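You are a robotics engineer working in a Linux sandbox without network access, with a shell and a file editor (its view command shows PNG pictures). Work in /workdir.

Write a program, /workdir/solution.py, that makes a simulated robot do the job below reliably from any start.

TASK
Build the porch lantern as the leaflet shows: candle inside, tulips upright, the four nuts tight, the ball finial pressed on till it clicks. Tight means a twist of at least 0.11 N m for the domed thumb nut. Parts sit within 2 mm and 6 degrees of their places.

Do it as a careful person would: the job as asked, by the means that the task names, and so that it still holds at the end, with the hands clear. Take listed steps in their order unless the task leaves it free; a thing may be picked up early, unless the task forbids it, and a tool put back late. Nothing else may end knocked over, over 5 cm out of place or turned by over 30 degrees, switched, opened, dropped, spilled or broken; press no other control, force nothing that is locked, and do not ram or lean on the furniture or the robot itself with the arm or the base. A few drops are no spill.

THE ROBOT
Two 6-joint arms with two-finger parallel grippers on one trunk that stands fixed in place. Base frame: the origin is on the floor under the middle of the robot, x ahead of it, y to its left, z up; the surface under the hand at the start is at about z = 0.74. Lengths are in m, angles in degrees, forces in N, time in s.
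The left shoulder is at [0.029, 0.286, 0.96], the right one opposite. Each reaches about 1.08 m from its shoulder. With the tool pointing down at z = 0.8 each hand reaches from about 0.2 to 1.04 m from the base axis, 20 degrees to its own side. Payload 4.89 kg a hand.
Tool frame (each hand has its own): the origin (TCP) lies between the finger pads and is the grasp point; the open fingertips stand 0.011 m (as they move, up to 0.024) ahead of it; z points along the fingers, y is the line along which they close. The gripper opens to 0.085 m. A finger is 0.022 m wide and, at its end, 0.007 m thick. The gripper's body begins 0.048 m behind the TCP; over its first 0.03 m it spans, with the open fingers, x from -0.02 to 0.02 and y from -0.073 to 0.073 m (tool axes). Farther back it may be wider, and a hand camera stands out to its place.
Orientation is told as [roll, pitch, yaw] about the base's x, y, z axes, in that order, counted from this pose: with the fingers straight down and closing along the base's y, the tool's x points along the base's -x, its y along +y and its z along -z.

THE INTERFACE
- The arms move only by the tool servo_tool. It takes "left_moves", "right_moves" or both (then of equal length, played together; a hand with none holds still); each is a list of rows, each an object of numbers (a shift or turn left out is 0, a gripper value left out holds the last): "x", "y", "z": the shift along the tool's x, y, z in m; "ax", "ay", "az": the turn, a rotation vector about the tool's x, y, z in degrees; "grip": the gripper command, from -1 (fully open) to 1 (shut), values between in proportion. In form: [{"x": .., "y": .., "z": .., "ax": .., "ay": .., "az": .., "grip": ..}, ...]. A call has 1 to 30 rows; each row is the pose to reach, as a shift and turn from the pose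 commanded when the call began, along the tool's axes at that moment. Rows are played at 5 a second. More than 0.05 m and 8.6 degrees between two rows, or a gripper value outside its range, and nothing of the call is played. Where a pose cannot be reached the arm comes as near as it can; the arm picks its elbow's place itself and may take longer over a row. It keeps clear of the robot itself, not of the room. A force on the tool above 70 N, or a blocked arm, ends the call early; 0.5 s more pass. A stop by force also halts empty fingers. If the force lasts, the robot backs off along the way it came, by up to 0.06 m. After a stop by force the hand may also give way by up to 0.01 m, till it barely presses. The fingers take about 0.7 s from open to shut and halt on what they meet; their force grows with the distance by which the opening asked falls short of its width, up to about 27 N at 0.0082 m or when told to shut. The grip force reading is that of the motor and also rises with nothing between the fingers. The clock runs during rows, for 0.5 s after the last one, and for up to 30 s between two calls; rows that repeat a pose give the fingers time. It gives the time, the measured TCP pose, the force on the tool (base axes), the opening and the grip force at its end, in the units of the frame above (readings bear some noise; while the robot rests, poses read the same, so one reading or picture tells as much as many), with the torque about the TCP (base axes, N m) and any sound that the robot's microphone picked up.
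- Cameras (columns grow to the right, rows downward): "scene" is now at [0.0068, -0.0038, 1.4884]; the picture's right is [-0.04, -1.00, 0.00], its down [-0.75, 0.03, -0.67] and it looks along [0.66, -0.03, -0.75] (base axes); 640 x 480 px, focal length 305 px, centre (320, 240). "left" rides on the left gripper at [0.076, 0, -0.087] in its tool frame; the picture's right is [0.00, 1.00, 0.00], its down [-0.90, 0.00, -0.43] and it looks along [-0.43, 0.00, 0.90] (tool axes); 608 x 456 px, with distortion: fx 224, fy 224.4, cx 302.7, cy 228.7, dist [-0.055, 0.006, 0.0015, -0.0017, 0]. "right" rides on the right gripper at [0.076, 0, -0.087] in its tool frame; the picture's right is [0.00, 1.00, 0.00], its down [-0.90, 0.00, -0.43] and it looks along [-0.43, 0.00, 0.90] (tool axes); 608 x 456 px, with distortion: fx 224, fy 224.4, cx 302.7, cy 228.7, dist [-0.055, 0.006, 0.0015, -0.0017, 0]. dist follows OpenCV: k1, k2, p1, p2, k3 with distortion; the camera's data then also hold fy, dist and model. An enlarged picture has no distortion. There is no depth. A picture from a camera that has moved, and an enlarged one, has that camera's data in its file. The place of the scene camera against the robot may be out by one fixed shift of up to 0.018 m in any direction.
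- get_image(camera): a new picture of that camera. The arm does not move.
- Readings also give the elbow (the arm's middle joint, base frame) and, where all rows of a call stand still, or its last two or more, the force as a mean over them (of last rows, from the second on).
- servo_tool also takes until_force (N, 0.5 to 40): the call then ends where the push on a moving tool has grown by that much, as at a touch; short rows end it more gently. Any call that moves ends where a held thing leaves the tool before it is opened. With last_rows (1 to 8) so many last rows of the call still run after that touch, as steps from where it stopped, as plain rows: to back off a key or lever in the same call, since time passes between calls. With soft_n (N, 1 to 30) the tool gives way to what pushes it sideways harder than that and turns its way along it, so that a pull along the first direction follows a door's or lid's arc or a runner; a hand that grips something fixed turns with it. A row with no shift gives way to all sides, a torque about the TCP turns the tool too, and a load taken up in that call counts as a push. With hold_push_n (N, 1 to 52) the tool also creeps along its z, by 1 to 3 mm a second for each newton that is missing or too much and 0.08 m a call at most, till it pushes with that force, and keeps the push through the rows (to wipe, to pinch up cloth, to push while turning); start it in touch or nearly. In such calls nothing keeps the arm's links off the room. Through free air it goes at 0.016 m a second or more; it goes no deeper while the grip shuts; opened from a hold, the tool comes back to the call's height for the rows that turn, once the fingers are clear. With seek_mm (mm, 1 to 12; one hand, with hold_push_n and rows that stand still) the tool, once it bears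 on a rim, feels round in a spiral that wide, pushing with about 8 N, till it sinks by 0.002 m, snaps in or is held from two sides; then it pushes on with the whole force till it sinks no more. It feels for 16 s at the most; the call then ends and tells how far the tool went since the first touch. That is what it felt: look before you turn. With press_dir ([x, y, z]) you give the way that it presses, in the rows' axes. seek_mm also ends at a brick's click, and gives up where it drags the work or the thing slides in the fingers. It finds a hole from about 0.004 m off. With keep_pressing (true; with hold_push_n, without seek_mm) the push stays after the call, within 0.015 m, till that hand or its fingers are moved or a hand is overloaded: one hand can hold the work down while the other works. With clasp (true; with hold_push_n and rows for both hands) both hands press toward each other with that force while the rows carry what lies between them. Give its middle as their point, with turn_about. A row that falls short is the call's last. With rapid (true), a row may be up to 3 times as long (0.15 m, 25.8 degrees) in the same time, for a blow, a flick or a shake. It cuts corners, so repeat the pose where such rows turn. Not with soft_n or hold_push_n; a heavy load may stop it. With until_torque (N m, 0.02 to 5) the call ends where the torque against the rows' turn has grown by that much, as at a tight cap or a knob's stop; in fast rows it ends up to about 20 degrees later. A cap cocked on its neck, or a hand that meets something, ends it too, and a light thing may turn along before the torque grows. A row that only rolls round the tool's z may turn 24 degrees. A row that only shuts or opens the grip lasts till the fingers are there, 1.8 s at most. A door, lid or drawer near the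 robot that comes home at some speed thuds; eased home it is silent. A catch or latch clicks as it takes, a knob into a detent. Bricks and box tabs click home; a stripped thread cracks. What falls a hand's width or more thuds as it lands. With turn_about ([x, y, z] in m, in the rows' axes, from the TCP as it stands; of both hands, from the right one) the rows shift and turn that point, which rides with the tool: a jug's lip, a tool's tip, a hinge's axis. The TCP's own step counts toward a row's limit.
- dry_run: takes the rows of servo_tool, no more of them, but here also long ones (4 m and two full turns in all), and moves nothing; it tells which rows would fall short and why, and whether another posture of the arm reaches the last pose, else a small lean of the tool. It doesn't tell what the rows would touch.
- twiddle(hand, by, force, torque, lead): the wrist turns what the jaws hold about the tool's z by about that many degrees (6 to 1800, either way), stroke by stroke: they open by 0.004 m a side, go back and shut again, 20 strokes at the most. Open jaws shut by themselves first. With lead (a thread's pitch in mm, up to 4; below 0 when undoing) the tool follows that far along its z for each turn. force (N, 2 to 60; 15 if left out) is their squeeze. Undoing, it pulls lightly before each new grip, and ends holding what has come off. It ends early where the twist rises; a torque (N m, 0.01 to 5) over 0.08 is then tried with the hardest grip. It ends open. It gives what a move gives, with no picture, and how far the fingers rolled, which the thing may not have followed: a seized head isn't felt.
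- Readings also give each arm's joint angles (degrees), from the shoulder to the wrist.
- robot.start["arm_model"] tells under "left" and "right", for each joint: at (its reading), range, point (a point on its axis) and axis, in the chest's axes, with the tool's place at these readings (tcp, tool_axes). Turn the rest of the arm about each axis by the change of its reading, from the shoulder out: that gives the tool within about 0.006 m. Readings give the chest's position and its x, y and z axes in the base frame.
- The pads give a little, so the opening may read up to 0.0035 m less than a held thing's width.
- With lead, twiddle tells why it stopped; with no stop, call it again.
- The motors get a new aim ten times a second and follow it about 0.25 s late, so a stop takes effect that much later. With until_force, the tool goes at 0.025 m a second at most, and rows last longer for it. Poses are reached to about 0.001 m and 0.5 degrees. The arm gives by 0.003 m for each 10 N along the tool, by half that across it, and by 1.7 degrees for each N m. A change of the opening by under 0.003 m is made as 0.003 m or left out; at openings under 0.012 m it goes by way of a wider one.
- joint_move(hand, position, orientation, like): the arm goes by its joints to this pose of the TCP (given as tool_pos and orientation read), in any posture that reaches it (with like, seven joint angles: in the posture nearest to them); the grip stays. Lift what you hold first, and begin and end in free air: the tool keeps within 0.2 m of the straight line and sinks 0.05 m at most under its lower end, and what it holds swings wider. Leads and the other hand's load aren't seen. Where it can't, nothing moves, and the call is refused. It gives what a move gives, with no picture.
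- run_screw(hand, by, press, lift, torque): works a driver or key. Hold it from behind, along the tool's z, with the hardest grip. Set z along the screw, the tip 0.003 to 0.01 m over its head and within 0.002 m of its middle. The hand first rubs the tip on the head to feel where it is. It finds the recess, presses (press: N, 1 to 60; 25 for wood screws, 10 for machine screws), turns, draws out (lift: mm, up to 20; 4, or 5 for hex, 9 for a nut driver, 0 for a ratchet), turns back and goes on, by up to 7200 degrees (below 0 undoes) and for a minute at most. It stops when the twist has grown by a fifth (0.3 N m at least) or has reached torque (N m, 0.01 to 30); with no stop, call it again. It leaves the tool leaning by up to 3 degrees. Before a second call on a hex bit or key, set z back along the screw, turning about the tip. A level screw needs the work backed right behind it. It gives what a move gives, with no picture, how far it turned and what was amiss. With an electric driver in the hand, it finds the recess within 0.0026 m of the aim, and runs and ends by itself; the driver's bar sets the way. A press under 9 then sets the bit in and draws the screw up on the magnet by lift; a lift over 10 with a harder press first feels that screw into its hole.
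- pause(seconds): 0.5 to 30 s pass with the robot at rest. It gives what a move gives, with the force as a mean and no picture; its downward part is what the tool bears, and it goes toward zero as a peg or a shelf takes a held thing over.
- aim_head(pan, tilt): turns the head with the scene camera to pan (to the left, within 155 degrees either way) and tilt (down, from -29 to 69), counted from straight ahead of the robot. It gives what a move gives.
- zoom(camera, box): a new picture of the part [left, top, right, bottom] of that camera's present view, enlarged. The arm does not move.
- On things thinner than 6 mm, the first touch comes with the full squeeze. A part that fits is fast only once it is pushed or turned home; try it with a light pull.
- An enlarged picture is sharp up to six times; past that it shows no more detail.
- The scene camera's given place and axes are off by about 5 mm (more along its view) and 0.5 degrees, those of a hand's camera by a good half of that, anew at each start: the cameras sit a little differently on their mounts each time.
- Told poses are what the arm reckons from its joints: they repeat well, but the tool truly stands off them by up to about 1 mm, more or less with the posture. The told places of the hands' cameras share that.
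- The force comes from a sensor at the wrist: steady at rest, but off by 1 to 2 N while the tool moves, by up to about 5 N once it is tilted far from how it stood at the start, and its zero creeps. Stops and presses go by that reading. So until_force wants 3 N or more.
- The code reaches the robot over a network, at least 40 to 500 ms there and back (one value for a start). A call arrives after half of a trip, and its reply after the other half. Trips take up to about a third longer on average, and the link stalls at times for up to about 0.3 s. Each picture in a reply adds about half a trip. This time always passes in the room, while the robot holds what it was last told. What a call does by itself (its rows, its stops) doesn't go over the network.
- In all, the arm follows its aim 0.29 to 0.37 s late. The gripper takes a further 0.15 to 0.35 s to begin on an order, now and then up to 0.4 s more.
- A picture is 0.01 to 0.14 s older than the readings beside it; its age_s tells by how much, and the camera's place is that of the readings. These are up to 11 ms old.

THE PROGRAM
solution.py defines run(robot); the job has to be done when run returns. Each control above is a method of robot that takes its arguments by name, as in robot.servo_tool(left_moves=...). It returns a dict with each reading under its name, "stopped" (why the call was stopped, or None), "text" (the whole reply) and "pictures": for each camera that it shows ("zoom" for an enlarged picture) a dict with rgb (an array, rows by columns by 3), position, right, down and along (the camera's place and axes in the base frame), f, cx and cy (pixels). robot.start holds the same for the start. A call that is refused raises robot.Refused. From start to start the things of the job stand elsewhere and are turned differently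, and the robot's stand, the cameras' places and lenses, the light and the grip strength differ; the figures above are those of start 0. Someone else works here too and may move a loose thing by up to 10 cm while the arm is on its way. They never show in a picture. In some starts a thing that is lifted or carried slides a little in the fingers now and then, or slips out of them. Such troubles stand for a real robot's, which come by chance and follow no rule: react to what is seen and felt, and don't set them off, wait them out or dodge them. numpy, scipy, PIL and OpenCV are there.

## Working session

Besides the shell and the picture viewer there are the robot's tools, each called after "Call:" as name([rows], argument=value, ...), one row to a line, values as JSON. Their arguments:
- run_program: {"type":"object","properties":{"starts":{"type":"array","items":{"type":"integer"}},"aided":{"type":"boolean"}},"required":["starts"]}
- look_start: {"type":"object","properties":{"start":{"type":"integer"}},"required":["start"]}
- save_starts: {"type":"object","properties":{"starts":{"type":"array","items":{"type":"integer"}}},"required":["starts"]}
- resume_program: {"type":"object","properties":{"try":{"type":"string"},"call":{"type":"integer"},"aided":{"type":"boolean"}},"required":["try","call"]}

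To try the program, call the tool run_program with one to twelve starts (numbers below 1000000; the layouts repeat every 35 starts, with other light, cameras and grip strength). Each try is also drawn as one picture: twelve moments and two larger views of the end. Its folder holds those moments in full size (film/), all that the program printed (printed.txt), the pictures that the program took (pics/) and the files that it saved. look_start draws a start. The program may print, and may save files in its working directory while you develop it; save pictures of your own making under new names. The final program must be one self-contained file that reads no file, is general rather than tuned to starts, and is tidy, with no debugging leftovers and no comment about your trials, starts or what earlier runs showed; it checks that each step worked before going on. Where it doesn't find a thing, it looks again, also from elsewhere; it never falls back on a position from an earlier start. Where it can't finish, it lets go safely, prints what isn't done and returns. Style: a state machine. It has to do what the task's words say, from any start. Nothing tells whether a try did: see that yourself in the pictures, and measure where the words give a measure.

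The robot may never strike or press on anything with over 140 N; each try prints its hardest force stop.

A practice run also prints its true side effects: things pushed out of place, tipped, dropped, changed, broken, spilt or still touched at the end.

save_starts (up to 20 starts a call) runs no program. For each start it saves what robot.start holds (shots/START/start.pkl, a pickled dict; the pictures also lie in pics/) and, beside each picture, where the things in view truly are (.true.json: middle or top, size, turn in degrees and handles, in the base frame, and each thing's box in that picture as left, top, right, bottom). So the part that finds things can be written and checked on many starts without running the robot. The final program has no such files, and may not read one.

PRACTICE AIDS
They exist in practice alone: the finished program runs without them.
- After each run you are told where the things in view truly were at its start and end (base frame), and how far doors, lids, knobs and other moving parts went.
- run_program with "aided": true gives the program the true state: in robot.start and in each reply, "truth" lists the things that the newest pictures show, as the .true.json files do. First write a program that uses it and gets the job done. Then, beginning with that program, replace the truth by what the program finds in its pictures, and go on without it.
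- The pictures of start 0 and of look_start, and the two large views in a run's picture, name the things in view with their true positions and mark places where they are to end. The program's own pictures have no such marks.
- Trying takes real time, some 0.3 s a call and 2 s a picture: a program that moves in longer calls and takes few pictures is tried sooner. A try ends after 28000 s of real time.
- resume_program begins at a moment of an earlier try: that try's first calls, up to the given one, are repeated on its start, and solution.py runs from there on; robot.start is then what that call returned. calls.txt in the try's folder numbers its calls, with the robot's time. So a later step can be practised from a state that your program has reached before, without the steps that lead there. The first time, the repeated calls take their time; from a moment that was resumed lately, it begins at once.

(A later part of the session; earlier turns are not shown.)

```bash
cd /workdir; cat src/0_head.py src/d_arm.py
```

```text
"""Builds the porch lantern. Lengths are in mm and angles in degrees, except at the robot's interface."""

import itertools
import math
from dataclasses import dataclass, field
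from functools import cached_property, lru_cache

import cv2
import numpy as np
from scipy.spatial import ConvexHull
from scipy.spatial.transform import Rotation


def log(text):
    print(text)
# ---------------------------------------------------------------- the arms

class Trouble(Exception):
    """A step did not work out; the state machine recovers and tries again."""


DOWN = np.diag([-1.0, 1.0, -1.0])
WIDE = 85.0
DETOURS = np.random.default_rng(0).normal(0, (20, 18, 22, 22, 15, 0), (50, 6))     # offsets of the joints


def upright(yaw):
    """Tool axes with the fingers straight down."""
    return turn(Z, yaw) @ DOWN


def fingertip(opening):
    """How far the fingertips stand ahead of the TCP."""
    return float(np.sqrt(57.5 ** 2 - (opening / 2 - 5.5) ** 2)) - 33.0


def prism(half_width, outline):
    return Solid([(x, y, z) for x in (-half_width, half_width) for y, z in outline])


HAND = [Solid(np.r_[rectangle(20, 18, -48), rectangle(21, 38, -70), circle(42, -88, count=8), circle(41, -160, count=8)]),
        box((-58, -30), (-19, 19), (-126, -81)), box((30, 75), (-8, 8), (-129, -100)),
        box((60, 102), (-16, 16), (-124, -79))]
PLINTH = [box((-300, 160), (-600, 600), (0, 788))]
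WRIST = [Solid(np.r_[circle(42, -160, count=8), circle(42, -300, count=8)])]


@lru_cache(maxsize=None)
def fingers(opening):
    """The bodies of both fingers in the tool's frame, at an opening in whole mm."""
    y, tip = opening / 2, fingertip(opening)
    ky, kz = np.interp(opening, (0, 45, 85), (57, 63, 63)), np.interp(opening, (0, 45, 85), (-67, -79, -90))
    pieces = [(11, [(y, tip), (y + 7.5, tip), (y + 7.5, tip - 38), (y, tip - 38)]),
              (8, [(y + 7, tip - 5), (y + 14.5, tip - 8), (y + 14.5, tip - 38), (y + 7, tip - 38)]),
              (14, [(y + 1, tip - 40), (y + 14, tip - 37), (y + 32, tip - 45), (y + 33, tip - 56), (y + 1, tip - 50)]),
              (20, [(y + 1, tip - 44), (y + 14, tip - 42), (20, -85), (6, -80)]),
              (14, [(y + 19, tip - 51), (y + 33, tip - 49), (ky + 7, kz + 3), (ky, kz - 8), (ky - 8, kz - 3)])]
    return [prism(half, [(side * a, b) for a, b in points]) for half, points in pieces for side in (-1, 1)]


@lru_cache(maxsize=None)
def tube(radius, start, end):
    return [Solid(np.r_[circle(radius, start, count=8), circle(radius, end, count=8)])]


class Chain:
    """An arm's joints, and the way to reach a pose in the posture that it starts in."""

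    def __init__(self, start, side):
        model, used = start["arm_model"][side], [0, 1, 3, 4, 5, 6]
        chest = pose(1000 * np.array(start["chest position"]), np.array(start["chest axes"]).T)
        self.at, self.ranges = np.array(model["at"])[used], np.array(model["range"])[used]
        self.points = apply(chest, 1000 * np.array(model["point"])[used])
        self.axes = unit(np.array(model["axis"])[used] @ chest[:3, :3].T)
        self.tool = chest @ pose(1000 * np.array(model["tcp"]), np.array(model["tool_axes"]).T)
        self.length = (self.tool[:3, 3] - self.points[4]) @ self.tool[:3, 2]
        self.roll_sense = np.sign(self.axes[5] @ self.tool[:3, 2])

    def solve(self, T):
        """Joint angles and the arm's bodies, from the wrist back to the foot, for a tool pose; None out of reach."""
        (foot, shoulder, elbow, wrist, _, _), (up, n, _, _, bend, _) = self.points, self.axes
        home = self.tool[:3, 3] - self.length * self.tool[:3, 2]
        goal = T[:3, 3] - self.length * T[:3, 2]
        aside, radius = (home - foot) @ n, norm(cross(goal - foot, up))
        if radius < abs(aside) + 50:
            return None
        slant = np.degrees(np.arccos(aside / radius)) * np.sign(signed_angle(n, home - foot, up))
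        pan = wrap(signed_angle(n, goal - foot, up) - slant)
        panned = turn(up, pan)
        goal, R = foot + panned.T @ (goal - foot), panned.T @ T[:3, :3]
        new_bend = unit(cross(n, R[:, 2])) * np.sign(cross(n, self.tool[:3, 2]) @ bend)
        knuckle = goal - ((home - wrist) @ bend) * new_bend
        upper, fore, span = (v - (v @ n) * n for v in (elbow - shoulder, wrist - elbow, knuckle - shoulder))
        cosine = (span @ span - upper @ upper - fore @ fore) / (2 * norm(upper) * norm(fore))
        if abs(cosine) > 0.97:
            return None
        was = signed_angle(upper, fore, n)
        flex = np.degrees(np.arccos(cosine)) * np.sign(was) - was
        lift = signed_angle(upper + turn(n, flex) @ fore, span, n)
        pitch = signed_angle(bend, new_bend, n)
        carried = turn(n, pitch) @ self.tool[:3, :3]
        sway = signed_angle(carried[:, 2], R[:, 2], new_bend)
        roll = signed_angle(turn(new_bend, sway) @ carried[:, 0], R[:, 0], R[:, 2]) * self.roll_sense
        senses = [1, 1, np.sign(self.axes[2] @ n), np.sign(self.axes[3] @ n), 1, 1]
        angles = self.at + np.array([pan, lift, flex, pitch - lift - flex, sway, roll]) * senses
        angles[5] = wrap(angles[5])
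        elbow = shoulder + turn(n, lift) @ upper + ((wrist - shoulder) @ n) * n
        wrist = knuckle + ((wrist - knuckle) @ n) * n
        inner = shoulder + turn(n, lift) @ upper
        links = []
        for a, b, radius, beyond in ((knuckle, goal, 44, 62), (wrist, knuckle, 44, 62), (wrist, elbow, 48, 45),
                                     (elbow, inner, 64, 52), (shoulder, inner, 65, 0), (shoulder, foot, 77, 77)):
            place = pose(foot + panned @ (a - foot), panned @ swing(Z, b - a))
            links.append((tube(radius, -beyond, round(norm(b - a))), place))
        return angles, links + [(tube(85, -400, 80), pose(foot))]

    def tool_at(self, angles):
        T = self.tool
        for point, axis, angle in zip(self.points[::-1], self.axes[::-1], (angles - self.at)[::-1]):
            R = turn(axis, angle)
            T = pose(point - R @ point, R) @ T
        return T

    def sweep(self, first, last):
        """Tool poses, one row apart, as the joints go evenly from the first angles to the last."""
        shares = np.linspace(0, 1, 25)
        marks = [self.tool_at(first + share * (last - first)) for share in shares]
        rows = np.cumsum([1e-9] + [max(np.divide(gap(a, b), (40, 7))) + 1e-9 for a, b in zip(marks, marks[1:])])
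        shares = np.interp(np.linspace(0, rows[-1], math.ceil(rows[-1]) + 1)[1:], rows, shares)
        return [self.tool_at(first + share * (last - first)) for share in shares]

    def allows(self, angles, margin=8.0):
        return bool(np.all((angles > self.ranges[:, 0] + margin) & (angles < self.ranges[:, 1] - margin))
                    and 22 < angles[4] < 158)


class Arm:
    def __init__(self, robot, readings, side):
        self.robot, self.readings, self.side = robot, readings, side
        self.sign = 1 if side == "left" else -1
        self.chain = Chain(robot.start, side)
        self.lens = {k: v for k, v in robot.start["pictures"][side].items() if k != "rgb"}
        self.lens["size"] = robot.start["pictures"][side]["rgb"].shape[1::-1]
        self.mount = inverse(self.T) @ told_pose(self.lens)
        self.correction, self.calibrated = np.eye(4), False
        self.home = None        # where it waits while the other arm works
        self.held = None        # a Thing, with its pose in the tool's frame
        self.barred = []        # poses that it has lately failed to get to
        self.heard = ""

    def read(self, name):
        return np.asarray(self.readings[f"{self.side}_{name}"], float)

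    @property
    def T(self):
        axes = Rotation.from_euler("xyz", self.read("orientation"), degrees=True).as_matrix() @ DOWN
        return pose(1000 * self.read("tool_pos"), axes)

    @property
    def opening(self):
        return 1000 * float(self.read("opening"))

    @property
    def force(self):
        return self.read("ft_force")

    @property
    def clicked(self):
        return "snap" in self.heard or "click" in self.heard

    def call(self, name, **arguments):
        try:
            reply = getattr(self.robot, name)(**arguments)
        except self.robot.Refused as refusal:
            raise Trouble(f"{name} was refused: {refusal}")
        self.readings.update(reply)
        self.heard += str(reply.get("heard", ""))
        return reply

    def play(self, poses, opening=None, **options):
        """Runs through tool poses, one per row. Returns why it stopped early, or None."""
        poses = list(poses)
        while poses:
            back, rows = inverse(self.T), []
            while poses and len(rows) < 30:
                step = back @ poses[0]
                twist = rotvec(step[:3, :3])
                if rows and norm(twist) > 150:
                    break
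                poses.pop(0)
                rows.append(dict(zip(("x", "y", "z", "ax", "ay", "az"), map(float, np.r_[step[:3, 3] / 1000, twist]))))
                if opening is not None:
                    rows[-1]["grip"] = float(np.clip(1 - 2 * opening / WIDE, -1, 1))
            reply = self.call("servo_tool", **{f"{self.side}_moves": rows}, **options)
            if reply["stopped"]:
                return reply["stopped"]
            if poses and not np.less(gap(self.T, poses[0]), (49.5, 8.5)).all():
                note("CUT", desc(self.T), desc(poses[0]), reply["text"][-200:])
                break
        return None

    def line(self, goal, step=30.0, start=None):
        start = self.T if start is None else start
        distance, angle = gap(start, goal)
        count = max(1, int(np.ceil(max(distance / step, angle / 7.0))))
        return [blend(start, goal, (k + 1) / count) for k in range(count)]

    def follow(self, poses):
        stop = self.play(poses)
        if stop:
            raise Trouble(f"the {self.side} arm {stop}")

    def go(self, goal, step=30.0):
        """A straight move."""
        self.follow(self.line(goal, step) + [goal])

    def rise(self, height):
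        """Goes straight up by a height, or by as much of it as the arm reaches."""
        goals = (shifted(self.T, share * height * Z) for share in (1, 0.85, 0.7, 0.55))
        self.go(next((T for T in goals if self.links(T)), shifted(self.T, 0.4 * height * Z)), 12)

    def settle(self, goal, tolerance):
        """Comes down on a pose again and again, until the readings agree with it sideways."""
        for _ in range(5):
            self.follow(self.line(shifted(goal, 3 * Z), 12.0) + [goal] * 2)
            if norm((self.T - goal)[:2, 3]) < tolerance:
                return

    def set_opening(self, opening):
        if abs(self.opening - opening) > 1.5 or self.held:
            self.play([self.T] * 3, opening)

    def shut_on(self, width):
        """Shuts the fingers: slowly up to a part's width, then with full force."""
        for opening in (width + 3, 0):
            self.play([self.T] * 3, opening)

    def parts(self, T):
        """All of the arm's bodies at a tool pose."""
        solved = self.chain.solve(T)
        return self.hand(T, self.opening) + (solved[1] if solved else [])

    def links(self, T):
        """The bodies from wrist to elbow at a tool pose; None if the arm can't take it."""
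        solved = self.chain.solve(T)
        if solved is None or not self.chain.allows(solved[0]):
            return None
        angles, links = solved
        if angles[2] > 120 and Bodies(links[:2] + [(HAND + WRIST, T)]).clearance(Bodies(links[4:]), 14, 14) < 14:
            return None
        return links[:4]

    def shuns(self, T):
        return any(distance < 70 and angle < 20 for distance, angle in (gap(T, P) for P in self.barred))

    def hand(self, T, opening):
        return [(fingers(round(opening)) + HAND + WRIST, T)]

    def fits(self, poses, obstacles, margin, droop=0.0):
        """Whether the arm keeps a margin to the obstacles at all the tool poses, even if its load slides down."""
        for T in poses:
            links = self.links(T)
            load = [(self.held.shape.solids, shifted(T @ self.held.T, -drop * Z)) for drop in {0, droop}] if self.held else []
            if links is None or Bodies(self.hand(T, self.opening) + load + links).clearance(obstacles, margin, margin) < margin:
                return False
        return True

    def perches(self, T, top, obstacles, margin, droop):
        """The poses straight over T, up to a height, at which the arm has room to swing away."""
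        out, least = [], None
        for rise in np.arange(0, top - T[2, 3], 15):
            P = shifted(T, rise * Z)
            solved = self.chain.solve(P)
            if solved is None or (out and self.links(P) is None):
                break
            room = Bodies(solved[1][:4]).clearance(obstacles, 4)
            least = room - 2 if least is None else least
            if room < least:
                break
            if self.fits([P], obstacles, margin, droop):
                out.append(P)
        return out

    def crossings(self, ups, overs, level):
        """Ways from one of the first poses to one of the others: direct ones near a height, then roundabout ones."""
        nearest = lambda poses, height: int(np.argmin([abs(T[2, 3] - height) for T in poses]))
        pairs = dict.fromkeys((nearest(ups, level + extra), nearest(overs, level + extra))
                              for extra in (0, 20, 50, 90, 140, 200, 260, -60, -130, -400))
        ends = [(ups[i], overs[j], self.chain.solve(ups[i])[0], self.chain.solve(overs[j])[0]) for i, j in pairs]
        for up, over, first, last in ends:
            yield [up] + self.chain.sweep(first, last)[:-1] + [over]
        for detour, (up, over, first, last) in zip(DETOURS, itertools.cycle(ends)):
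            via = (first + last) / 2 + detour
            if self.chain.allows(via):
                yield [up] + self.chain.sweep(first, via) + self.chain.sweep(via, last)[:-1] + [over]

    def route(self, goal, obstacles):
        """A way up, across and down to a pose that keeps as clear of the obstacles as it can."""
        start, level = self.T, max(self.T[2, 3], goal[2, 3])
        for margin, droop in [(14, 14)] * bool(self.held) + [(14, 0), (6, 0), (2, 0)]:
            ups, overs = (self.perches(T, level + 260, obstacles, margin, droop) for T in (start, goal))
            for way in self.crossings(ups, overs, level) if ups and overs else ():
                rise = self.line(way[0], 35) + way[:1] if way[0][2, 3] > start[2, 3] + 1 else []
                fall = way[-1:] + self.line(goal, 25, way[-1]) if way[-1][2, 3] > goal[2, 3] + 1 else []
                halves = (blend(a, b, 0.5) for a, b in zip(way, way[1:]))
                if self.fits(itertools.chain(way, halves), obstacles, margin, droop) and self.fits(fall, obstacles, 0.5):
                    return rise + way[1:] + fall + [goal] * 3
        return None

    def travel(self, goal, obstacles):
        """Goes to a pose if there is a clear way to it, and tells whether it got there."""
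        route = self.route(goal, obstacles)
        if route:
            self.follow(route)
            distance, angle = gap(self.T, goal)
            if (distance > 2 or angle > 1.5) and distance < 30 and angle < 15:
                self.go(goal)
            if gap(self.T, goal)[0] < 4:
                return True
        note("FELL SHORT", bool(route), desc(self.T), desc(goal))
        self.barred.append(goal)
        return False

    def leaning(self, point, axes, angle):
        """The axes tipped so that the wrist comes nearer to the shoulder, for a longer reach."""
        return turn(unit(cross(Z, self.chain.points[0] - point)), angle) @ axes

    def vantage(self, point, distance, axes):
        """The tool pose with the given axes that has a point in the middle of the picture."""
        return pose(point - axes @ apply(self.mount, distance * Z), axes)

    def look(self, points):
        """An enlarged picture that takes in the given points."""
        picture = zoom_on(self, self.side, self.lens, self.T @ self.mount, points)
        blockers = [(fingers(round(self.opening)) + HAND[:1], self.T, 1.5)]
        tool = pose(self.T[:3, 3], told_pose(picture)[:3, :3] @ self.mount[:3, :3].T)
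        view = View(picture, tool @ self.mount, self.correction, blockers)
        view.tool = tool
        return view


def zoom_on(arm, camera, lens, T, points):
    q = apply(inverse(T), np.reshape(points, (-1, 3)))
    xy = np.clip(q[:, :2] / np.maximum(q[:, 2:], 10), -1.6, 1.6)
    k1, k2 = lens.get("dist", (0, 0))[:2]
    r2 = np.sum(xy ** 2, axis=1, keepdims=True)
    pixels = lens["f"] * xy * (1 + k1 * r2 + k2 * r2 ** 2) + (lens["cx"], lens["cy"])
    size = np.array(lens["size"], float)
    low, high = np.clip(pixels.min(axis=0), 0, size), np.clip(pixels.max(axis=0), 0, size)
    half = size * np.clip(np.max((high - low) / size), 1 / 6, 1) / 2
    middle = np.clip((low + high) / 2, half, size - half)
    edges = [int(round(v)) for v in (*(middle - half), *(middle + half))]
    return arm.call("zoom", camera=camera, box=edges)["pictures"]["zoom"]
```

Call:
run_program(starts=[4,13,5,2,23,11], aided=true)

```text
start 4: the program ran to its end; ended at 2077 s after 704 calls; force stops 0; side effects: none; picture: runs/025_start4/film.png
truly, at the start (base frame, m): lantern base middle [0.552, -0.043, 0.828], turned 80.0 degrees; candle holder middle [0.658, -0.382, 0.755], turned 162.0 degrees; battery candle middle [0.382, -0.283, 0.78], turned -175.0 degrees; grooved corner post middle [0.488, 0.095, 0.809], turned -90.0 degrees; tulip panel middle [0.464, -0.185, 0.807], turned -90.0 degrees; grooved corner post middle [0.568, 0.096, 0.809], turned -90.0 degrees; tulip panel middle [0.509, -0.185, 0.807], turned -90.0 degrees; grooved corner post middle [0.488, 0.155, 0.809], turned 0.0 degrees; tulip panel middle [0.554, -0.184, 0.807], turned -90.0 degrees; grooved corner post middle [0.568, 0.156, 0.809], turned 0.0 degrees; tulip panel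 middle [0.599, -0.184, 0.807], turned -90.0 degrees; lantern top frame middle [0.563, 0.271, 0.766], turned -90.0 degrees; lantern roof middle [0.566, -0.347, 0.78], turned 19.0 degrees; domed thumb nut middle [0.388, 0.288, 0.756], turned -82.0 degrees; domed thumb nut middle [0.383, 0.047, 0.756], turned -127.0 degrees; domed thumb nut middle [0.614, 0.062, 0.756], turned 90.0 degrees
truly, at the end (base frame, m): lantern base middle [0.549, -0.043, 0.828], turned 76.0 degrees; candle holder middle [0.549, -0.043, 0.776], turned 168.0 degrees; battery candle middle [0.548, -0.043, 0.801], turned -174.0 degrees; grooved corner post middle [0.609, -0.006, 0.827], turned 165.0 degrees; tulip panel middle [0.597, -0.055, 0.828], turned -104.0 degrees; grooved corner post middle [0.512, 0.018, 0.827], turned -104.0 degrees; tulip panel middle [0.56, 0.006, 0.828], turned 166.0 degrees; grooved corner post middle [0.585, -0.103, 0.827], turned 77.0 degrees; tulip panel middle [0.536, -0.092, 0.828], turned 167.0 degrees; grooved corner post middle [0.488, -0.08, 0.827], turned -13.0 degrees; tulip panel middle [0.499, -0.031, 0.828], turned -104.0 degrees; lantern top frame middle [0.548, -0.042, 0.892], turned -104.0 degrees; lantern roof middle [0.549, -0.043, 0.92], turned 76.0 degrees; domed thumb nut middle [0.585, -0.104, 0.907], turned -89.0 degrees; domed thumb nut middle [0.512, 0.017, 0.907], turned -90.0 degrees; domed thumb nut middle [0.488, -0.08, 0.907], turned 45.0 degrees
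solution.py:1912: UserWarning: Gimbal lock detected. Setting third angle to zero since it is not possible to uniquely determine all angles.
  return state()
the lantern is built

start 13: the program ran to its end; ended at 2134 s after 702 calls; force stops 0; side effects: none; picture: runs/025_start13/film.png
truly, at the start (base frame, m): lantern base middle [0.421, -0.051, 0.828], turned -114.0 degrees; candle holder middle [0.402, -0.434, 0.757], turned 3.0 degrees; battery candle middle [0.278, -0.267, 0.78], turned -5.0 degrees; grooved corner post middle [0.396, 0.07, 0.809], turned -91.0 degrees; tulip panel middle [0.367, -0.209, 0.807], turned -91.0 degrees; grooved corner post middle [0.476, 0.069, 0.809], turned -91.0 degrees; tulip panel middle [0.412, -0.21, 0.807], turned -91.0 degrees; grooved corner post middle [0.396, 0.13, 0.809], turned -1.0 degrees; tulip panel middle [0.457, -0.211, 0.807], turned -91.0 degrees; grooved corner post middle [0.476, 0.129, 0.809], turned -1.0 degrees; tulip panel middle [0.502, -0.211, 0.807], turned -91.0 degrees; lantern top frame middle [0.473, 0.244, 0.766], turned -91.0 degrees; lantern roof middle [0.533, -0.423, 0.78], turned 33.0 degrees; domed thumb nut middle [0.282, 0.038, 0.756], turned 73.0 degrees; domed thumb nut middle [0.246, 0.203, 0.756], turned 24.0 degrees; domed thumb nut middle [0.344, 0.185, 0.756], turned 60.0 degrees
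truly, at the end (base frame, m): lantern base middle [0.421, -0.049, 0.828], turned -116.0 degrees; candle holder middle [0.421, -0.049, 0.776], turned 94.0 degrees; grooved corner post middle [0.488, -0.026, 0.827], turned 154.0 degrees; tulip panel middle [0.467, -0.071, 0.828], turned -116.0 degrees; grooved corner post middle [0.398, 0.018, 0.827], turned -116.0 degrees; tulip panel middle [0.444, -0.004, 0.828], turned 154.0 degrees; grooved corner post middle [0.445, -0.116, 0.827], turned 64.0 degrees; tulip panel middle [0.4, -0.094, 0.828], turned 154.0 degrees; grooved corner post middle [0.355, -0.072, 0.827], turned -25.0 degrees; tulip panel middle [0.377, -0.027, 0.828], turned -116.0 degrees; lantern top frame middle [0.421, -0.049, 0.892], turned -116.0 degrees; lantern roof middle [0.421, -0.049, 0.92], turned 65.0 degrees; domed thumb nut middle [0.445, -0.116, 0.907], turned -163.0 degrees; domed thumb nut middle [0.398, 0.017, 0.907], turned -29.0 degrees; domed thumb nut middle [0.488, -0.026, 0.907], turned -116.0 degrees; domed thumb nut middle [0.355, -0.073, 0.907], turned -27.0 degrees
solution.py:1912: UserWarning: Gimbal lock detected. Setting third angle to zero since it is not possible to uniquely determine all angles.
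  return state()
the lantern is built

start 5: the program ran to its end; ended at 2068 s after 679 calls; force stops 0; side effects: none; picture: runs/025_start5/film.png
truly, at the start (base frame, m): lantern base middle [0.775, 0.046, 0.828], turned -76.0 degrees; candle holder middle [0.716, -0.329, 0.758], turned -20.0 degrees; battery candle middle [0.54, -0.221, 0.78], turned -30.0 degrees; grooved corner post middle [0.698, 0.17, 0.809], turned -91.0 degrees; tulip panel middle [0.67, -0.11, 0.807], turned -91.0 degrees; grooved corner post middle [0.778, 0.169, 0.809], turned -91.0 degrees; tulip panel middle [0.715, -0.111, 0.807], turned -91.0 degrees; grooved corner post middle [0.699, 0.23, 0.809], turned -1.0 degrees; tulip panel middle [0.76, -0.111, 0.807], turned -91.0 degrees; grooved corner post middle [0.779, 0.229, 0.809], turned -1.0 degrees; tulip panel middle [0.805, -0.112, 0.807], turned -91.0 degrees; lantern top frame middle [0.776, 0.344, 0.766], turned -91.0 degrees; lantern roof middle [0.783, -0.247, 0.78], turned -91.0 degrees; domed thumb nut middle [0.576, 0.318, 0.756], turned -45.0 degrees; domed thumb nut middle [0.64, 0.144, 0.756], turned -51.0 degrees; domed thumb nut middle [0.683, 0.353, 0.756], turned 129.0 degrees
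truly, at the end (base frame, m): lantern base middle [0.775, 0.047, 0.828], turned -77.0 degrees; candle holder middle [0.775, 0.047, 0.776], turned 9.0 degrees; battery candle middle [0.775, 0.046, 0.801], turned -17.0 degrees; grooved corner post middle [0.813, 0.107, 0.827], turned -166.0 degrees; tulip panel middle [0.824, 0.057, 0.828], turned -78.0 degrees; grooved corner post middle [0.715, 0.085, 0.827], turned -77.0 degrees; tulip panel middle [0.785, -0.002, 0.828], turned -167.0 degrees; grooved corner post middle [0.834, 0.009, 0.827], turned 103.0 degrees; tulip panel middle [0.763, 0.095, 0.828], turned -167.0 degrees; grooved corner post middle [0.737, -0.013, 0.827], turned 12.0 degrees; tulip panel middle [0.725, 0.036, 0.828], turned -77.0 degrees; lantern top frame middle [0.774, 0.047, 0.892], turned -77.0 degrees; lantern roof middle [0.775, 0.047, 0.92], turned -77.0 degrees; domed thumb nut middle [0.834, 0.009, 0.907], turned -38.0 degrees; domed thumb nut middle [0.813, 0.107, 0.907], turned 59.0 degrees; domed thumb nut middle [0.737, -0.013, 0.907], turned -63.0 degrees
locate: the holder has shifted
grasp: the fingers missed the nut
the nut is gone from [583. 323. 760.]
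solution.py:1912: UserWarning: Gimbal lock detected. Setting third angle to zero since it is not possible to uniquely determine all angles.
  return state()
the lantern is built

start 2: the program ran to its end; ended at 2284 s after 721 calls; force stops 0; side effects: none; picture: runs/025_start2/film.png
truly, at the start (base frame, m): lantern base middle [0.388, -0.053, 0.828], turned -19.0 degrees; candle holder middle [0.399, -0.377, 0.758], turned 57.0 degrees; battery candle middle [0.289, -0.242, 0.78], turned 161.0 degrees; grooved corner post middle [0.444, 0.078, 0.809], turned -90.0 degrees; tulip panel middle [0.417, -0.202, 0.807], turned -90.0 degrees; grooved corner post middle [0.524, 0.077, 0.809], turned -90.0 degrees; tulip panel middle [0.462, -0.202, 0.807], turned -90.0 degrees; grooved corner post middle [0.444, 0.138, 0.809], turned 0.0 degrees; tulip panel middle [0.507, -0.202, 0.807], turned -90.0 degrees; grooved corner post middle [0.524, 0.137, 0.809], turned 0.0 degrees; tulip panel middle [0.552, -0.203, 0.807], turned -90.0 degrees; lantern top frame middle [0.52, 0.252, 0.766], turned -90.0 degrees; lantern roof middle [0.581, -0.361, 0.78], turned -13.0 degrees; domed thumb nut middle [0.296, 0.272, 0.756], turned 41.0 degrees; domed thumb nut middle [0.389, 0.071, 0.756], turned -14.0 degrees; domed thumb nut middle [0.613, 0.214, 0.748], turned 153.0 degrees
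truly, at the end (base frame, m): lantern base middle [0.388, -0.054, 0.828], turned -27.0 degrees; candle holder middle [0.387, -0.055, 0.776], turned 122.0 degrees; battery candle middle [0.387, -0.054, 0.801], turned -167.0 degrees; grooved corner post middle [0.455, -0.033, 0.827], turned 153.0 degrees; tulip panel middle [0.432, -0.077, 0.828], turned -118.0 degrees; grooved corner post middle [0.366, 0.013, 0.827], turned -118.0 degrees; tulip panel middle [0.411, -0.01, 0.828], turned 152.0 degrees; grooved corner post middle [0.409, -0.122, 0.827], turned 63.0 degrees; tulip panel middle [0.364, -0.099, 0.828], turned 153.0 degrees; grooved corner post middle [0.32, -0.076, 0.827], turned -27.0 degrees; tulip panel middle [0.343, -0.031, 0.828], turned -118.0 degrees; lantern top frame middle [0.387, -0.055, 0.892], turned -117.0 degrees; lantern roof middle [0.387, -0.054, 0.92], turned 63.0 degrees; domed thumb nut middle [0.455, -0.033, 0.907], turned -98.0 degrees; domed thumb nut middle [0.366, 0.013, 0.907], turned -72.0 degrees; domed thumb nut middle [0.32, -0.076, 0.907], turned -14.0 degrees
locate: the nut is not where it was
carry: the right arm stopped in row 9 (right hand): the held thing left the tool; the commanded pose is now the measured one
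solution.py:1912: UserWarning: Gimbal lock detected. Setting third angle to zero since it is not possible to uniquely determine all angles.
  return state()
the lantern is built

start 23: the program ran to its end; ended at 2148 s after 700 calls; force stops 0; side effects: none; picture: runs/025_start23/film.png
truly, at the start (base frame, m): lantern base middle [0.361, 0.052, 0.828], turned -80.0 degrees; candle holder middle [0.438, -0.264, 0.758], turned -22.0 degrees; battery candle middle [0.25, -0.213, 0.78], turned -90.0 degrees; grooved corner post middle [0.395, 0.18, 0.809], turned -90.0 degrees; tulip panel middle [0.37, -0.1, 0.807], turned -90.0 degrees; grooved corner post middle [0.475, 0.18, 0.809], turned -90.0 degrees; tulip panel middle [0.415, -0.1, 0.807], turned -90.0 degrees; grooved corner post middle [0.395, 0.24, 0.809], turned 0.0 degrees; tulip panel middle [0.46, -0.1, 0.807], turned -90.0 degrees; grooved corner post middle [0.475, 0.24, 0.809], turned 0.0 degrees; tulip panel middle [0.505, -0.1, 0.807], turned -90.0 degrees; lantern top frame middle [0.47, 0.355, 0.766], turned -90.0 degrees; lantern roof middle [0.526, -0.315, 0.78], turned -169.0 degrees; domed thumb nut middle [0.247, 0.15, 0.756], turned -40.0 degrees; domed thumb nut middle [0.298, 0.266, 0.756], turned -23.0 degrees; domed thumb nut middle [0.361, 0.417, 0.756], turned -131.0 degrees
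truly, at the end (base frame, m): lantern base middle [0.36, 0.063, 0.828], turned -97.0 degrees; grooved corner post middle [0.416, 0.106, 0.827], turned 173.0 degrees; grooved corner post middle [0.317, 0.119, 0.827], turned -97.0 degrees; tulip panel middle [0.353, 0.014, 0.828], turned 173.0 degrees; grooved corner post middle [0.403, 0.007, 0.827], turned 81.0 degrees; tulip panel middle [0.367, 0.113, 0.828], turned 173.0 degrees; grooved corner post middle [0.304, 0.02, 0.827], turned -8.0 degrees; tulip panel middle [0.31, 0.07, 0.828], turned -98.0 degrees; lantern top frame middle [0.359, 0.063, 0.892], turned -97.0 degrees; lantern roof middle [0.36, 0.063, 0.92], turned -97.0 degrees; domed thumb nut middle [0.416, 0.106, 0.907], turned -18.0 degrees; domed thumb nut middle [0.403, 0.007, 0.907], turned -63.0 degrees; domed thumb nut middle [0.317, 0.119, 0.907], turned -73.0 degrees; domed thumb nut middle [0.304, 0.02, 0.907], turned 173.0 degrees; ball finial middle [0.36, 0.063, 0.958], turned -7.0 degrees; folded red t-shirt middle [0.58, 0.586, 0.771], turned -89.0 degrees
solution.py:1912: UserWarning: Gimbal lock detected. Setting third angle to zero since it is not possible to uniquely determine all angles.
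  return state()
the lantern is built

start 11: the program ran to its end; ended at 1911 s after 633 calls; force stops 0; side effects: none; picture: runs/025_start11/film.png
truly, at the start (base frame, m): lantern base middle [0.713, 0.027, 0.828], turned -162.0 degrees; candle holder middle [0.641, -0.241, 0.758], turned 27.0 degrees; battery candle middle [0.564, 0.057, 0.78], turned 64.0 degrees; grooved corner post middle [0.689, 0.16, 0.809], turned -91.0 degrees; tulip panel middle [0.661, -0.119, 0.807], turned -91.0 degrees; grooved corner post middle [0.769, 0.159, 0.809], turned -91.0 degrees; tulip panel middle [0.706, -0.12, 0.807], turned -91.0 degrees; grooved corner post middle [0.69, 0.22, 0.809], turned -1.0 degrees; tulip panel middle [0.751, -0.12, 0.807], turned -91.0 degrees; grooved corner post middle [0.77, 0.219, 0.809], turned -1.0 degrees; tulip panel middle [0.796, -0.121, 0.807], turned -91.0 degrees; lantern top frame middle [0.766, 0.334, 0.766], turned -91.0 degrees; lantern roof middle [0.848, -0.331, 0.779], turned 1.0 degrees; domed thumb nut middle [0.614, -0.191, 0.756], turned -94.0 degrees; domed thumb nut middle [0.638, 0.215, 0.756], turned 37.0 degrees; domed thumb nut middle [0.545, 0.176, 0.756], turned 140.0 degrees
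truly, at the end (base frame, m): lantern base middle [0.711, 0.027, 0.828], turned -163.0 degrees; candle holder middle [0.711, 0.027, 0.776], turned 59.0 degrees; battery candle middle [0.711, 0.027, 0.801], turned 96.0 degrees; grooved corner post middle [0.745, 0.09, 0.827], turned -163.0 degrees; tulip panel middle [0.759, 0.042, 0.828], turned -73.0 degrees; grooved corner post middle [0.649, 0.06, 0.827], turned -73.0 degrees; tulip panel middle [0.727, -0.021, 0.828], turned -163.0 degrees; grooved corner post middle [0.774, -0.006, 0.827], turned 107.0 degrees; tulip panel middle [0.697, 0.074, 0.828], turned -163.0 degrees; grooved corner post middle [0.678, -0.035, 0.827], turned 18.0 degrees; tulip panel middle [0.663, 0.012, 0.828], turned -73.0 degrees; lantern top frame middle [0.711, 0.027, 0.892], turned -73.0 degrees; lantern roof middle [0.711, 0.027, 0.92], turned 17.0 degrees; domed thumb nut middle [0.649, 0.06, 0.907], turned 21.0 degrees; domed thumb nut middle [0.744, 0.09, 0.907], turned -22.0 degrees; domed thumb nut middle [0.773, -0.006, 0.907], turned -37.0 degrees
solution.py:1912: UserWarning: Gimbal lock detected. Setting third angle to zero since it is not possible to uniquely determine all angles.
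  return state()
the lantern is built
```

```bash
cd /workdir; for s in 4 13 5 2 23 11; do echo == $s; grep -E "strain|twiddle|before" runs/025_start$s/log.txt | cut -c1-230; done
```

```text
== 4
  . before []
  . twiddle 1800 0.13 1050.0 7 None []
  . twiddle 1800 0.13 900.0 6 None []
  . twiddle 1800 0.13 203.0 4 the twist at the wrist rose to the torque asked for []
  . twiddle 25 0.2 7.0 2 the twist at the wrist rose to the torque asked for []
  . strain 20.5 0.04 [0.18 0.14 0.13 0.16 0.11 0.07 0.1  0.07 0.08] 0.02 []
  . before ['REL 39 base 79.0']
  . twiddle 1800 0.13 1040.0 7 None ['REL 79 base 78.0']
  . twiddle 1800 0.13 900.0 6 None ['REL -101 base 78.0']
  . twiddle 1800 0.13 241.0 4 the twist at the wrist rose to the torque asked for ['REL 18 base 78.0']
  . twiddle 25 0.2 7.0 2 the twist at the wrist rose to the torque asked for ['REL 16 base 78.0']
  . strain 21.2 0.06 [0.17 0.12 0.14 0.13 0.11 0.11 0.1  0.11 0.09] 0.02 ['REL 15 base 77.0']
  . before ['REL 38 base 77.0']
  . twiddle 1800 0.13 1050.0 7 None ['REL 82 base 77.0']
  . twiddle 1800 0.13 900.0 6 None ['REL -97 base 77.0']
  . twiddle 1800 0.13 241.0 4 the twist at the wrist rose to the torque asked for ['REL 18 base 77.0']
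  . twiddle 25 0.2 7.0 2 the twist at the wrist rose to the torque asked for ['REL 15 base 77.0']
  . strain 20.5 0.02 [0.15 0.16 0.12 0.09 0.12 0.09 0.08 0.06 0.06] -0.01 ['REL 13 base 77.0']
  . before ['REL 172 base 77.0']
  . twiddle 1800 0.13 1050.0 7 None ['REL -158 base 77.0']
  . twiddle 1800 0.13 900.0 6 None ['REL 23 base 76.0']
  . twiddle 1800 0.13 203.0 4 the twist at the wrist rose to the torque asked for ['REL 151 base 76.0']
  . twiddle 25 0.2 7.0 2 the twist at the wrist rose to the torque asked for ['REL 150 base 76.0']
  . strain 21.0 0.03 [0.12 0.13 0.1  0.1  0.11 0.06 0.06 0.02 0.06] -0.01 ['REL 149 base 76.0']
== 13
  . before ['REL -157 base -114.0']
  . twiddle 1800 0.13 1050.0 7 None ['REL -141 base -114.0']
  . twiddle 1800 0.13 900.0 6 None ['REL 38 base -115.0']
  . twiddle 1800 0.13 201.0 4 the twist at the wrist rose to the torque asked for ['REL -176 base -115.0']
  . twiddle 25 0.2 7.0 2 the twist at the wrist rose to the torque asked for ['REL -178 base -115.0']
  . strain 26.2 0.01 [0.18 0.14 0.15 0.14 0.09 0.1  0.1  0.07 0.05] -0.01 ['REL -180 base -115.0']
  . before ['REL 157 base -115.0']
  . twiddle 1800 0.13 1050.0 7 None ['REL -176 base -115.0']
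  . twiddle 1800 0.13 900.0 6 None ['REL -7 base -115.0']
  . twiddle 1800 0.13 202.0 4 the twist at the wrist rose to the torque asked for ['REL 138 base -115.0']
  . twiddle 25 0.2 7.0 2 the twist at the wrist rose to the torque asked for ['REL 135 base -115.0']
  . strain 25.6 0.0 [0.16 0.17 0.15 0.13 0.13 0.1  0.07 0.04 0.06] 0.0 ['REL 132 base -115.0']
  . before ['REL -67 base -115.0']
  . twiddle 1800 0.13 1050.0 7 None ['REL -22 base -115.0']
  . twiddle 1800 0.13 900.0 6 None ['REL 158 base -115.0']
  . twiddle 1800 0.13 240.0 4 the twist at the wrist rose to the torque asked for ['REL -88 base -116.0']
  . twiddle 25 0.2 7.0 2 the twist at the wrist rose to the torque asked for ['REL -92 base -115.0']
  . strain 25.4 -0.04 [ 0.12  0.11  0.1   0.12  0.07  0.06 -0.07 -0.01  0.  ] -0.06 ['REL -93 base -115.0']
  . before ['REL -67 base -115.0']
  . twiddle 1800 0.13 1060.0 7 None ['REL -62 base -115.0']
  . twiddle 1800 0.13 900.0 6 None ['REL 117 base -115.0']
  . twiddle 1800 0.13 181.0 4 the twist at the wrist rose to the torque asked for ['REL -89 base -115.0']
  . twiddle 25 0.2 7.0 2 the twist at the wrist rose to the torque asked for ['REL -90 base -115.0']
  . strain 26.1 0.0 [0.18 0.16 0.1  0.15 0.09 0.08 0.09 0.07 0.03] -0.02 ['REL -91 base -116.0']
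== 5
  . before ['REL -120 base -76.0']
  . twiddle 1800 0.13 1050.0 7 None ['REL -87 base -77.0']
  . twiddle 1800 0.13 900.0 6 None ['REL 112 base -77.0']
  . twiddle 1800 0.13 242.0 4 the twist at the wrist rose to the torque asked for ['REL -138 base -77.0']
  . twiddle 25 0.2 25.0 1 None ['REL -138 base -77.0']
  . strain 23.8 -0.01 [0.1  0.13 0.14 0.13 0.12 0.07 0.01 0.08 0.07] -0.02 ['REL -142 base -77.0']
  . before ['REL -21 base -77.0']
  . twiddle 1800 0.13 1050.0 7 None ['REL 23 base -78.0']
  . twiddle 1800 0.13 900.0 6 None ['REL -156 base -79.0']
  . twiddle 1800 0.13 242.0 4 the twist at the wrist rose to the torque asked for ['REL -40 base -79.0']
  . twiddle 25 0.2 8.0 2 the twist at the wrist rose to the torque asked for ['REL -42 base -79.0']
  . strain 23.7 0.0 [0.11 0.09 0.   0.13 0.07 0.06 0.05 0.04 0.01] -0.02 ['REL -44 base -79.0']
  . before ['REL -142 base -79.0']
  . twiddle 1800 0.13 1060.0 7 None ['REL -123 base -78.0']
  . twiddle 1800 0.13 900.0 6 None ['REL 57 base -78.0']
  . twiddle 1800 0.13 204.0 4 the twist at the wrist rose to the torque asked for ['REL -160 base -78.0']
  . twiddle 25 0.2 0.0 2 the twist at the wrist rose to the torque asked for ['REL -164 base -78.0']
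  . strain 23.9 -0.02 [0.1  0.13 0.09 0.08 0.07 0.05 0.04 0.03 0.02] -0.03 ['REL -166 base -77.0']
  . before []
  . twiddle 1800 0.13 1050.0 7 None []
  . twiddle 1800 0.13 900.0 6 None []
  . twiddle 1800 0.13 203.0 4 the twist at the wrist rose to the torque asked for []
  . twiddle 25 0.2 25.0 1 None []
  . strain 23.7 -0.03 [-0.01 -0.03  0.    0.08  0.13  0.09  0.11  0.06  0.05] -0.02 []
== 2
  . before ['REL 142 base -20.0']
  . twiddle 1800 0.13 1050.0 7 None ['REL 173 base -20.0']
  . twiddle 1800 0.13 900.0 6 None ['REL -8 base -20.0']
  . twiddle 1800 0.13 204.0 4 the twist at the wrist rose to the torque asked for ['REL 128 base -20.0']
  . twiddle 25 0.2 1.0 2 the twist at the wrist rose to the torque asked for ['REL 115 base -21.0']
  . strain 41.8 0.01 [0.25 0.25 0.23 0.21 0.18 0.18 0.1  0.12 0.09] 0.0 ['REL 109 base -21.0']
  . before []
  . twiddle 1800 0.13 1050.0 7 None []
  . twiddle 1800 0.13 900.0 6 None []
  . twiddle 1800 0.13 243.0 4 the twist at the wrist rose to the torque asked for []
  . twiddle 25 0.2 0.0 2 the twist at the wrist rose to the torque asked for []
  . strain 41.8 0.03 [0.25 0.26 0.29 0.23 0.06 0.17 0.16 0.08 0.04] 0.01 []
  . before ['REL 173 base -23.0']
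  . twiddle 1800 0.13 1050.0 7 None ['REL -143 base -25.0']
  . twiddle 1800 0.13 900.0 6 None ['REL 38 base -26.0']
  . twiddle 1800 0.13 243.0 4 the twist at the wrist rose to the torque asked for ['REL 159 base -26.0']
  . twiddle 25 0.2 0.0 2 the twist at the wrist rose to the torque asked for ['REL 148 base -26.0']
  . strain 42.1 -0.01 [0.17 0.21 0.25 0.28 0.26 0.17 0.26 0.27 0.27] 0.01 ['REL 136 base -27.0']
  . before ['REL -127 base -27.0']
  . twiddle 1800 0.13 1060.0 7 None ['REL -108 base -27.0']
  . twiddle 1800 0.13 900.0 6 None ['REL 72 base -27.0']
  . twiddle 1800 0.13 204.0 4 the twist at the wrist rose to the torque asked for ['REL -145 base -27.0']
  . twiddle 25 0.2 0.0 2 the twist at the wrist rose to the torque asked for ['REL -158 base -27.0']
  . strain 41.7 0.06 [0.28 0.29 0.28 0.25 0.24 0.2  0.23 0.21 0.15] 0.0 ['REL -167 base -27.0']
== 23
  . before ['REL -113 base -80.0']
  . twiddle 1800 0.13 1050.0 7 None ['REL -83 base -80.0']
  . twiddle 1800 0.13 900.0 6 None ['REL 97 base -80.0']
  . twiddle 1800 0.13 205.0 4 the twist at the wrist rose to the torque asked for ['REL -129 base -80.0']
  . twiddle 25 0.2 8.0 2 the twist at the wrist rose to the torque asked for ['REL -136 base -80.0']
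  . strain 39.6 0.05 [0.21 0.26 0.27 0.27 0.33 0.27 0.12 0.21 0.24] 0.04 ['REL -146 base -85.0']
  . before ['REL -67 base -84.0']
  . twiddle 1800 0.13 1050.0 7 None ['REL -21 base -86.0']
  . twiddle 1800 0.13 900.0 6 None ['REL 158 base -85.0']
  . twiddle 1800 0.13 244.0 4 the twist at the wrist rose to the torque asked for ['REL -82 base -85.0']
  . twiddle 25 0.2 8.0 2 the twist at the wrist rose to the torque asked for ['REL -91 base -85.0']
  . strain 39.8 0.05 [0.21 0.23 0.26 0.32 0.31 0.31 0.25 0.15 0.05] 0.02 ['REL -101 base -93.0']
  . before ['REL -128 base -93.0']
  . twiddle 1800 0.13 1050.0 7 None ['REL -113 base -93.0']
  . twiddle 1800 0.13 900.0 6 None ['REL 68 base -94.0']
  . twiddle 1800 0.13 205.0 4 the twist at the wrist rose to the torque asked for ['REL -144 base -94.0']
  . twiddle 25 0.2 1.0 2 the twist at the wrist rose to the torque asked for ['REL -154 base -94.0']
  . strain 39.2 0.05 [0.24 0.23 0.17 0.16 0.15 0.14 0.11 0.09 0.01] 0.04 ['REL -156 base -94.0']
  . before ['REL 124 base -94.0']
  . twiddle 1800 0.13 1040.0 7 None ['REL 154 base -95.0']
  . twiddle 1800 0.13 900.0 6 None ['REL -27 base -95.0']
  . twiddle 1800 0.13 205.0 4 the twist at the wrist rose to the torque asked for ['REL 105 base -95.0']
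  . twiddle 25 0.2 8.0 2 the twist at the wrist rose to the torque asked for ['REL 102 base -95.0']
  . strain 39.9 0.05 [0.24 0.22 0.29 0.31 0.32 0.27 0.1  0.27 0.29] 0.04 ['REL 90 base -97.0']
== 11
  . before ['REL -23 base -162.0']
  . twiddle 1800 0.13 1050.0 7 None ['REL 8 base -163.0']
  . twiddle 1800 0.13 900.0 6 None ['REL -173 base -163.0']
  . twiddle 1800 0.13 234.0 4 the twist at the wrist rose to the torque asked for ['REL -38 base -162.0']
  . twiddle 25 0.2 8.0 2 the twist at the wrist rose to the torque asked for ['REL -46 base -162.0']
  . strain 35.5 -0.01 [0.15 0.2  0.18 0.22 0.2  0.18 0.17 0.14 0.17] 0.0 ['REL -54 base -163.0']
  . before ['REL -7 base -163.0']
  . twiddle 1800 0.13 1050.0 7 None ['REL 23 base -163.0']
  . twiddle 1800 0.13 900.0 6 None ['REL -156 base -163.0']
  . twiddle 1800 0.13 205.0 4 the twist at the wrist rose to the torque asked for ['REL -23 base -163.0']
  . twiddle 25 0.2 1.0 2 the twist at the wrist rose to the torque asked for ['REL -31 base -163.0']
  . strain 36.0 -0.01 [0.14 0.19 0.2  0.2  0.15 0.16 0.18 0.04 0.18] 0.01 ['REL -40 base -163.0']
  . before []
  . twiddle 1800 0.13 1050.0 7 None []
  . twiddle 1800 0.13 900.0 6 None []
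  . twiddle 1800 0.13 244.0 4 the twist at the wrist rose to the torque asked for []
  . twiddle 25 0.2 1.0 2 the twist at the wrist rose to the torque asked for []
  . strain 35.8 0.01 [0.19 0.16 0.21 0.15 0.12 0.07 0.08 0.08 0.01] -0.01 []
  . before ['REL 36 base -163.0']
  . twiddle 1800 0.13 1050.0 7 None ['REL 66 base -163.0']
  . twiddle 1800 0.13 900.0 6 None ['REL -114 base -163.0']
  . twiddle 1800 0.13 205.0 4 the twist at the wrist rose to the torque asked for ['REL 17 base -163.0']
  . twiddle 25 0.2 8.0 2 the twist at the wrist rose to the torque asked for ['REL 11 base -163.0']
  . strain 35.3 0.03 [0.17 0.18 0.24 0.19 0.23 0.17 0.17 0.19 0.15] 0.0 ['REL 4 base -163.0']
```

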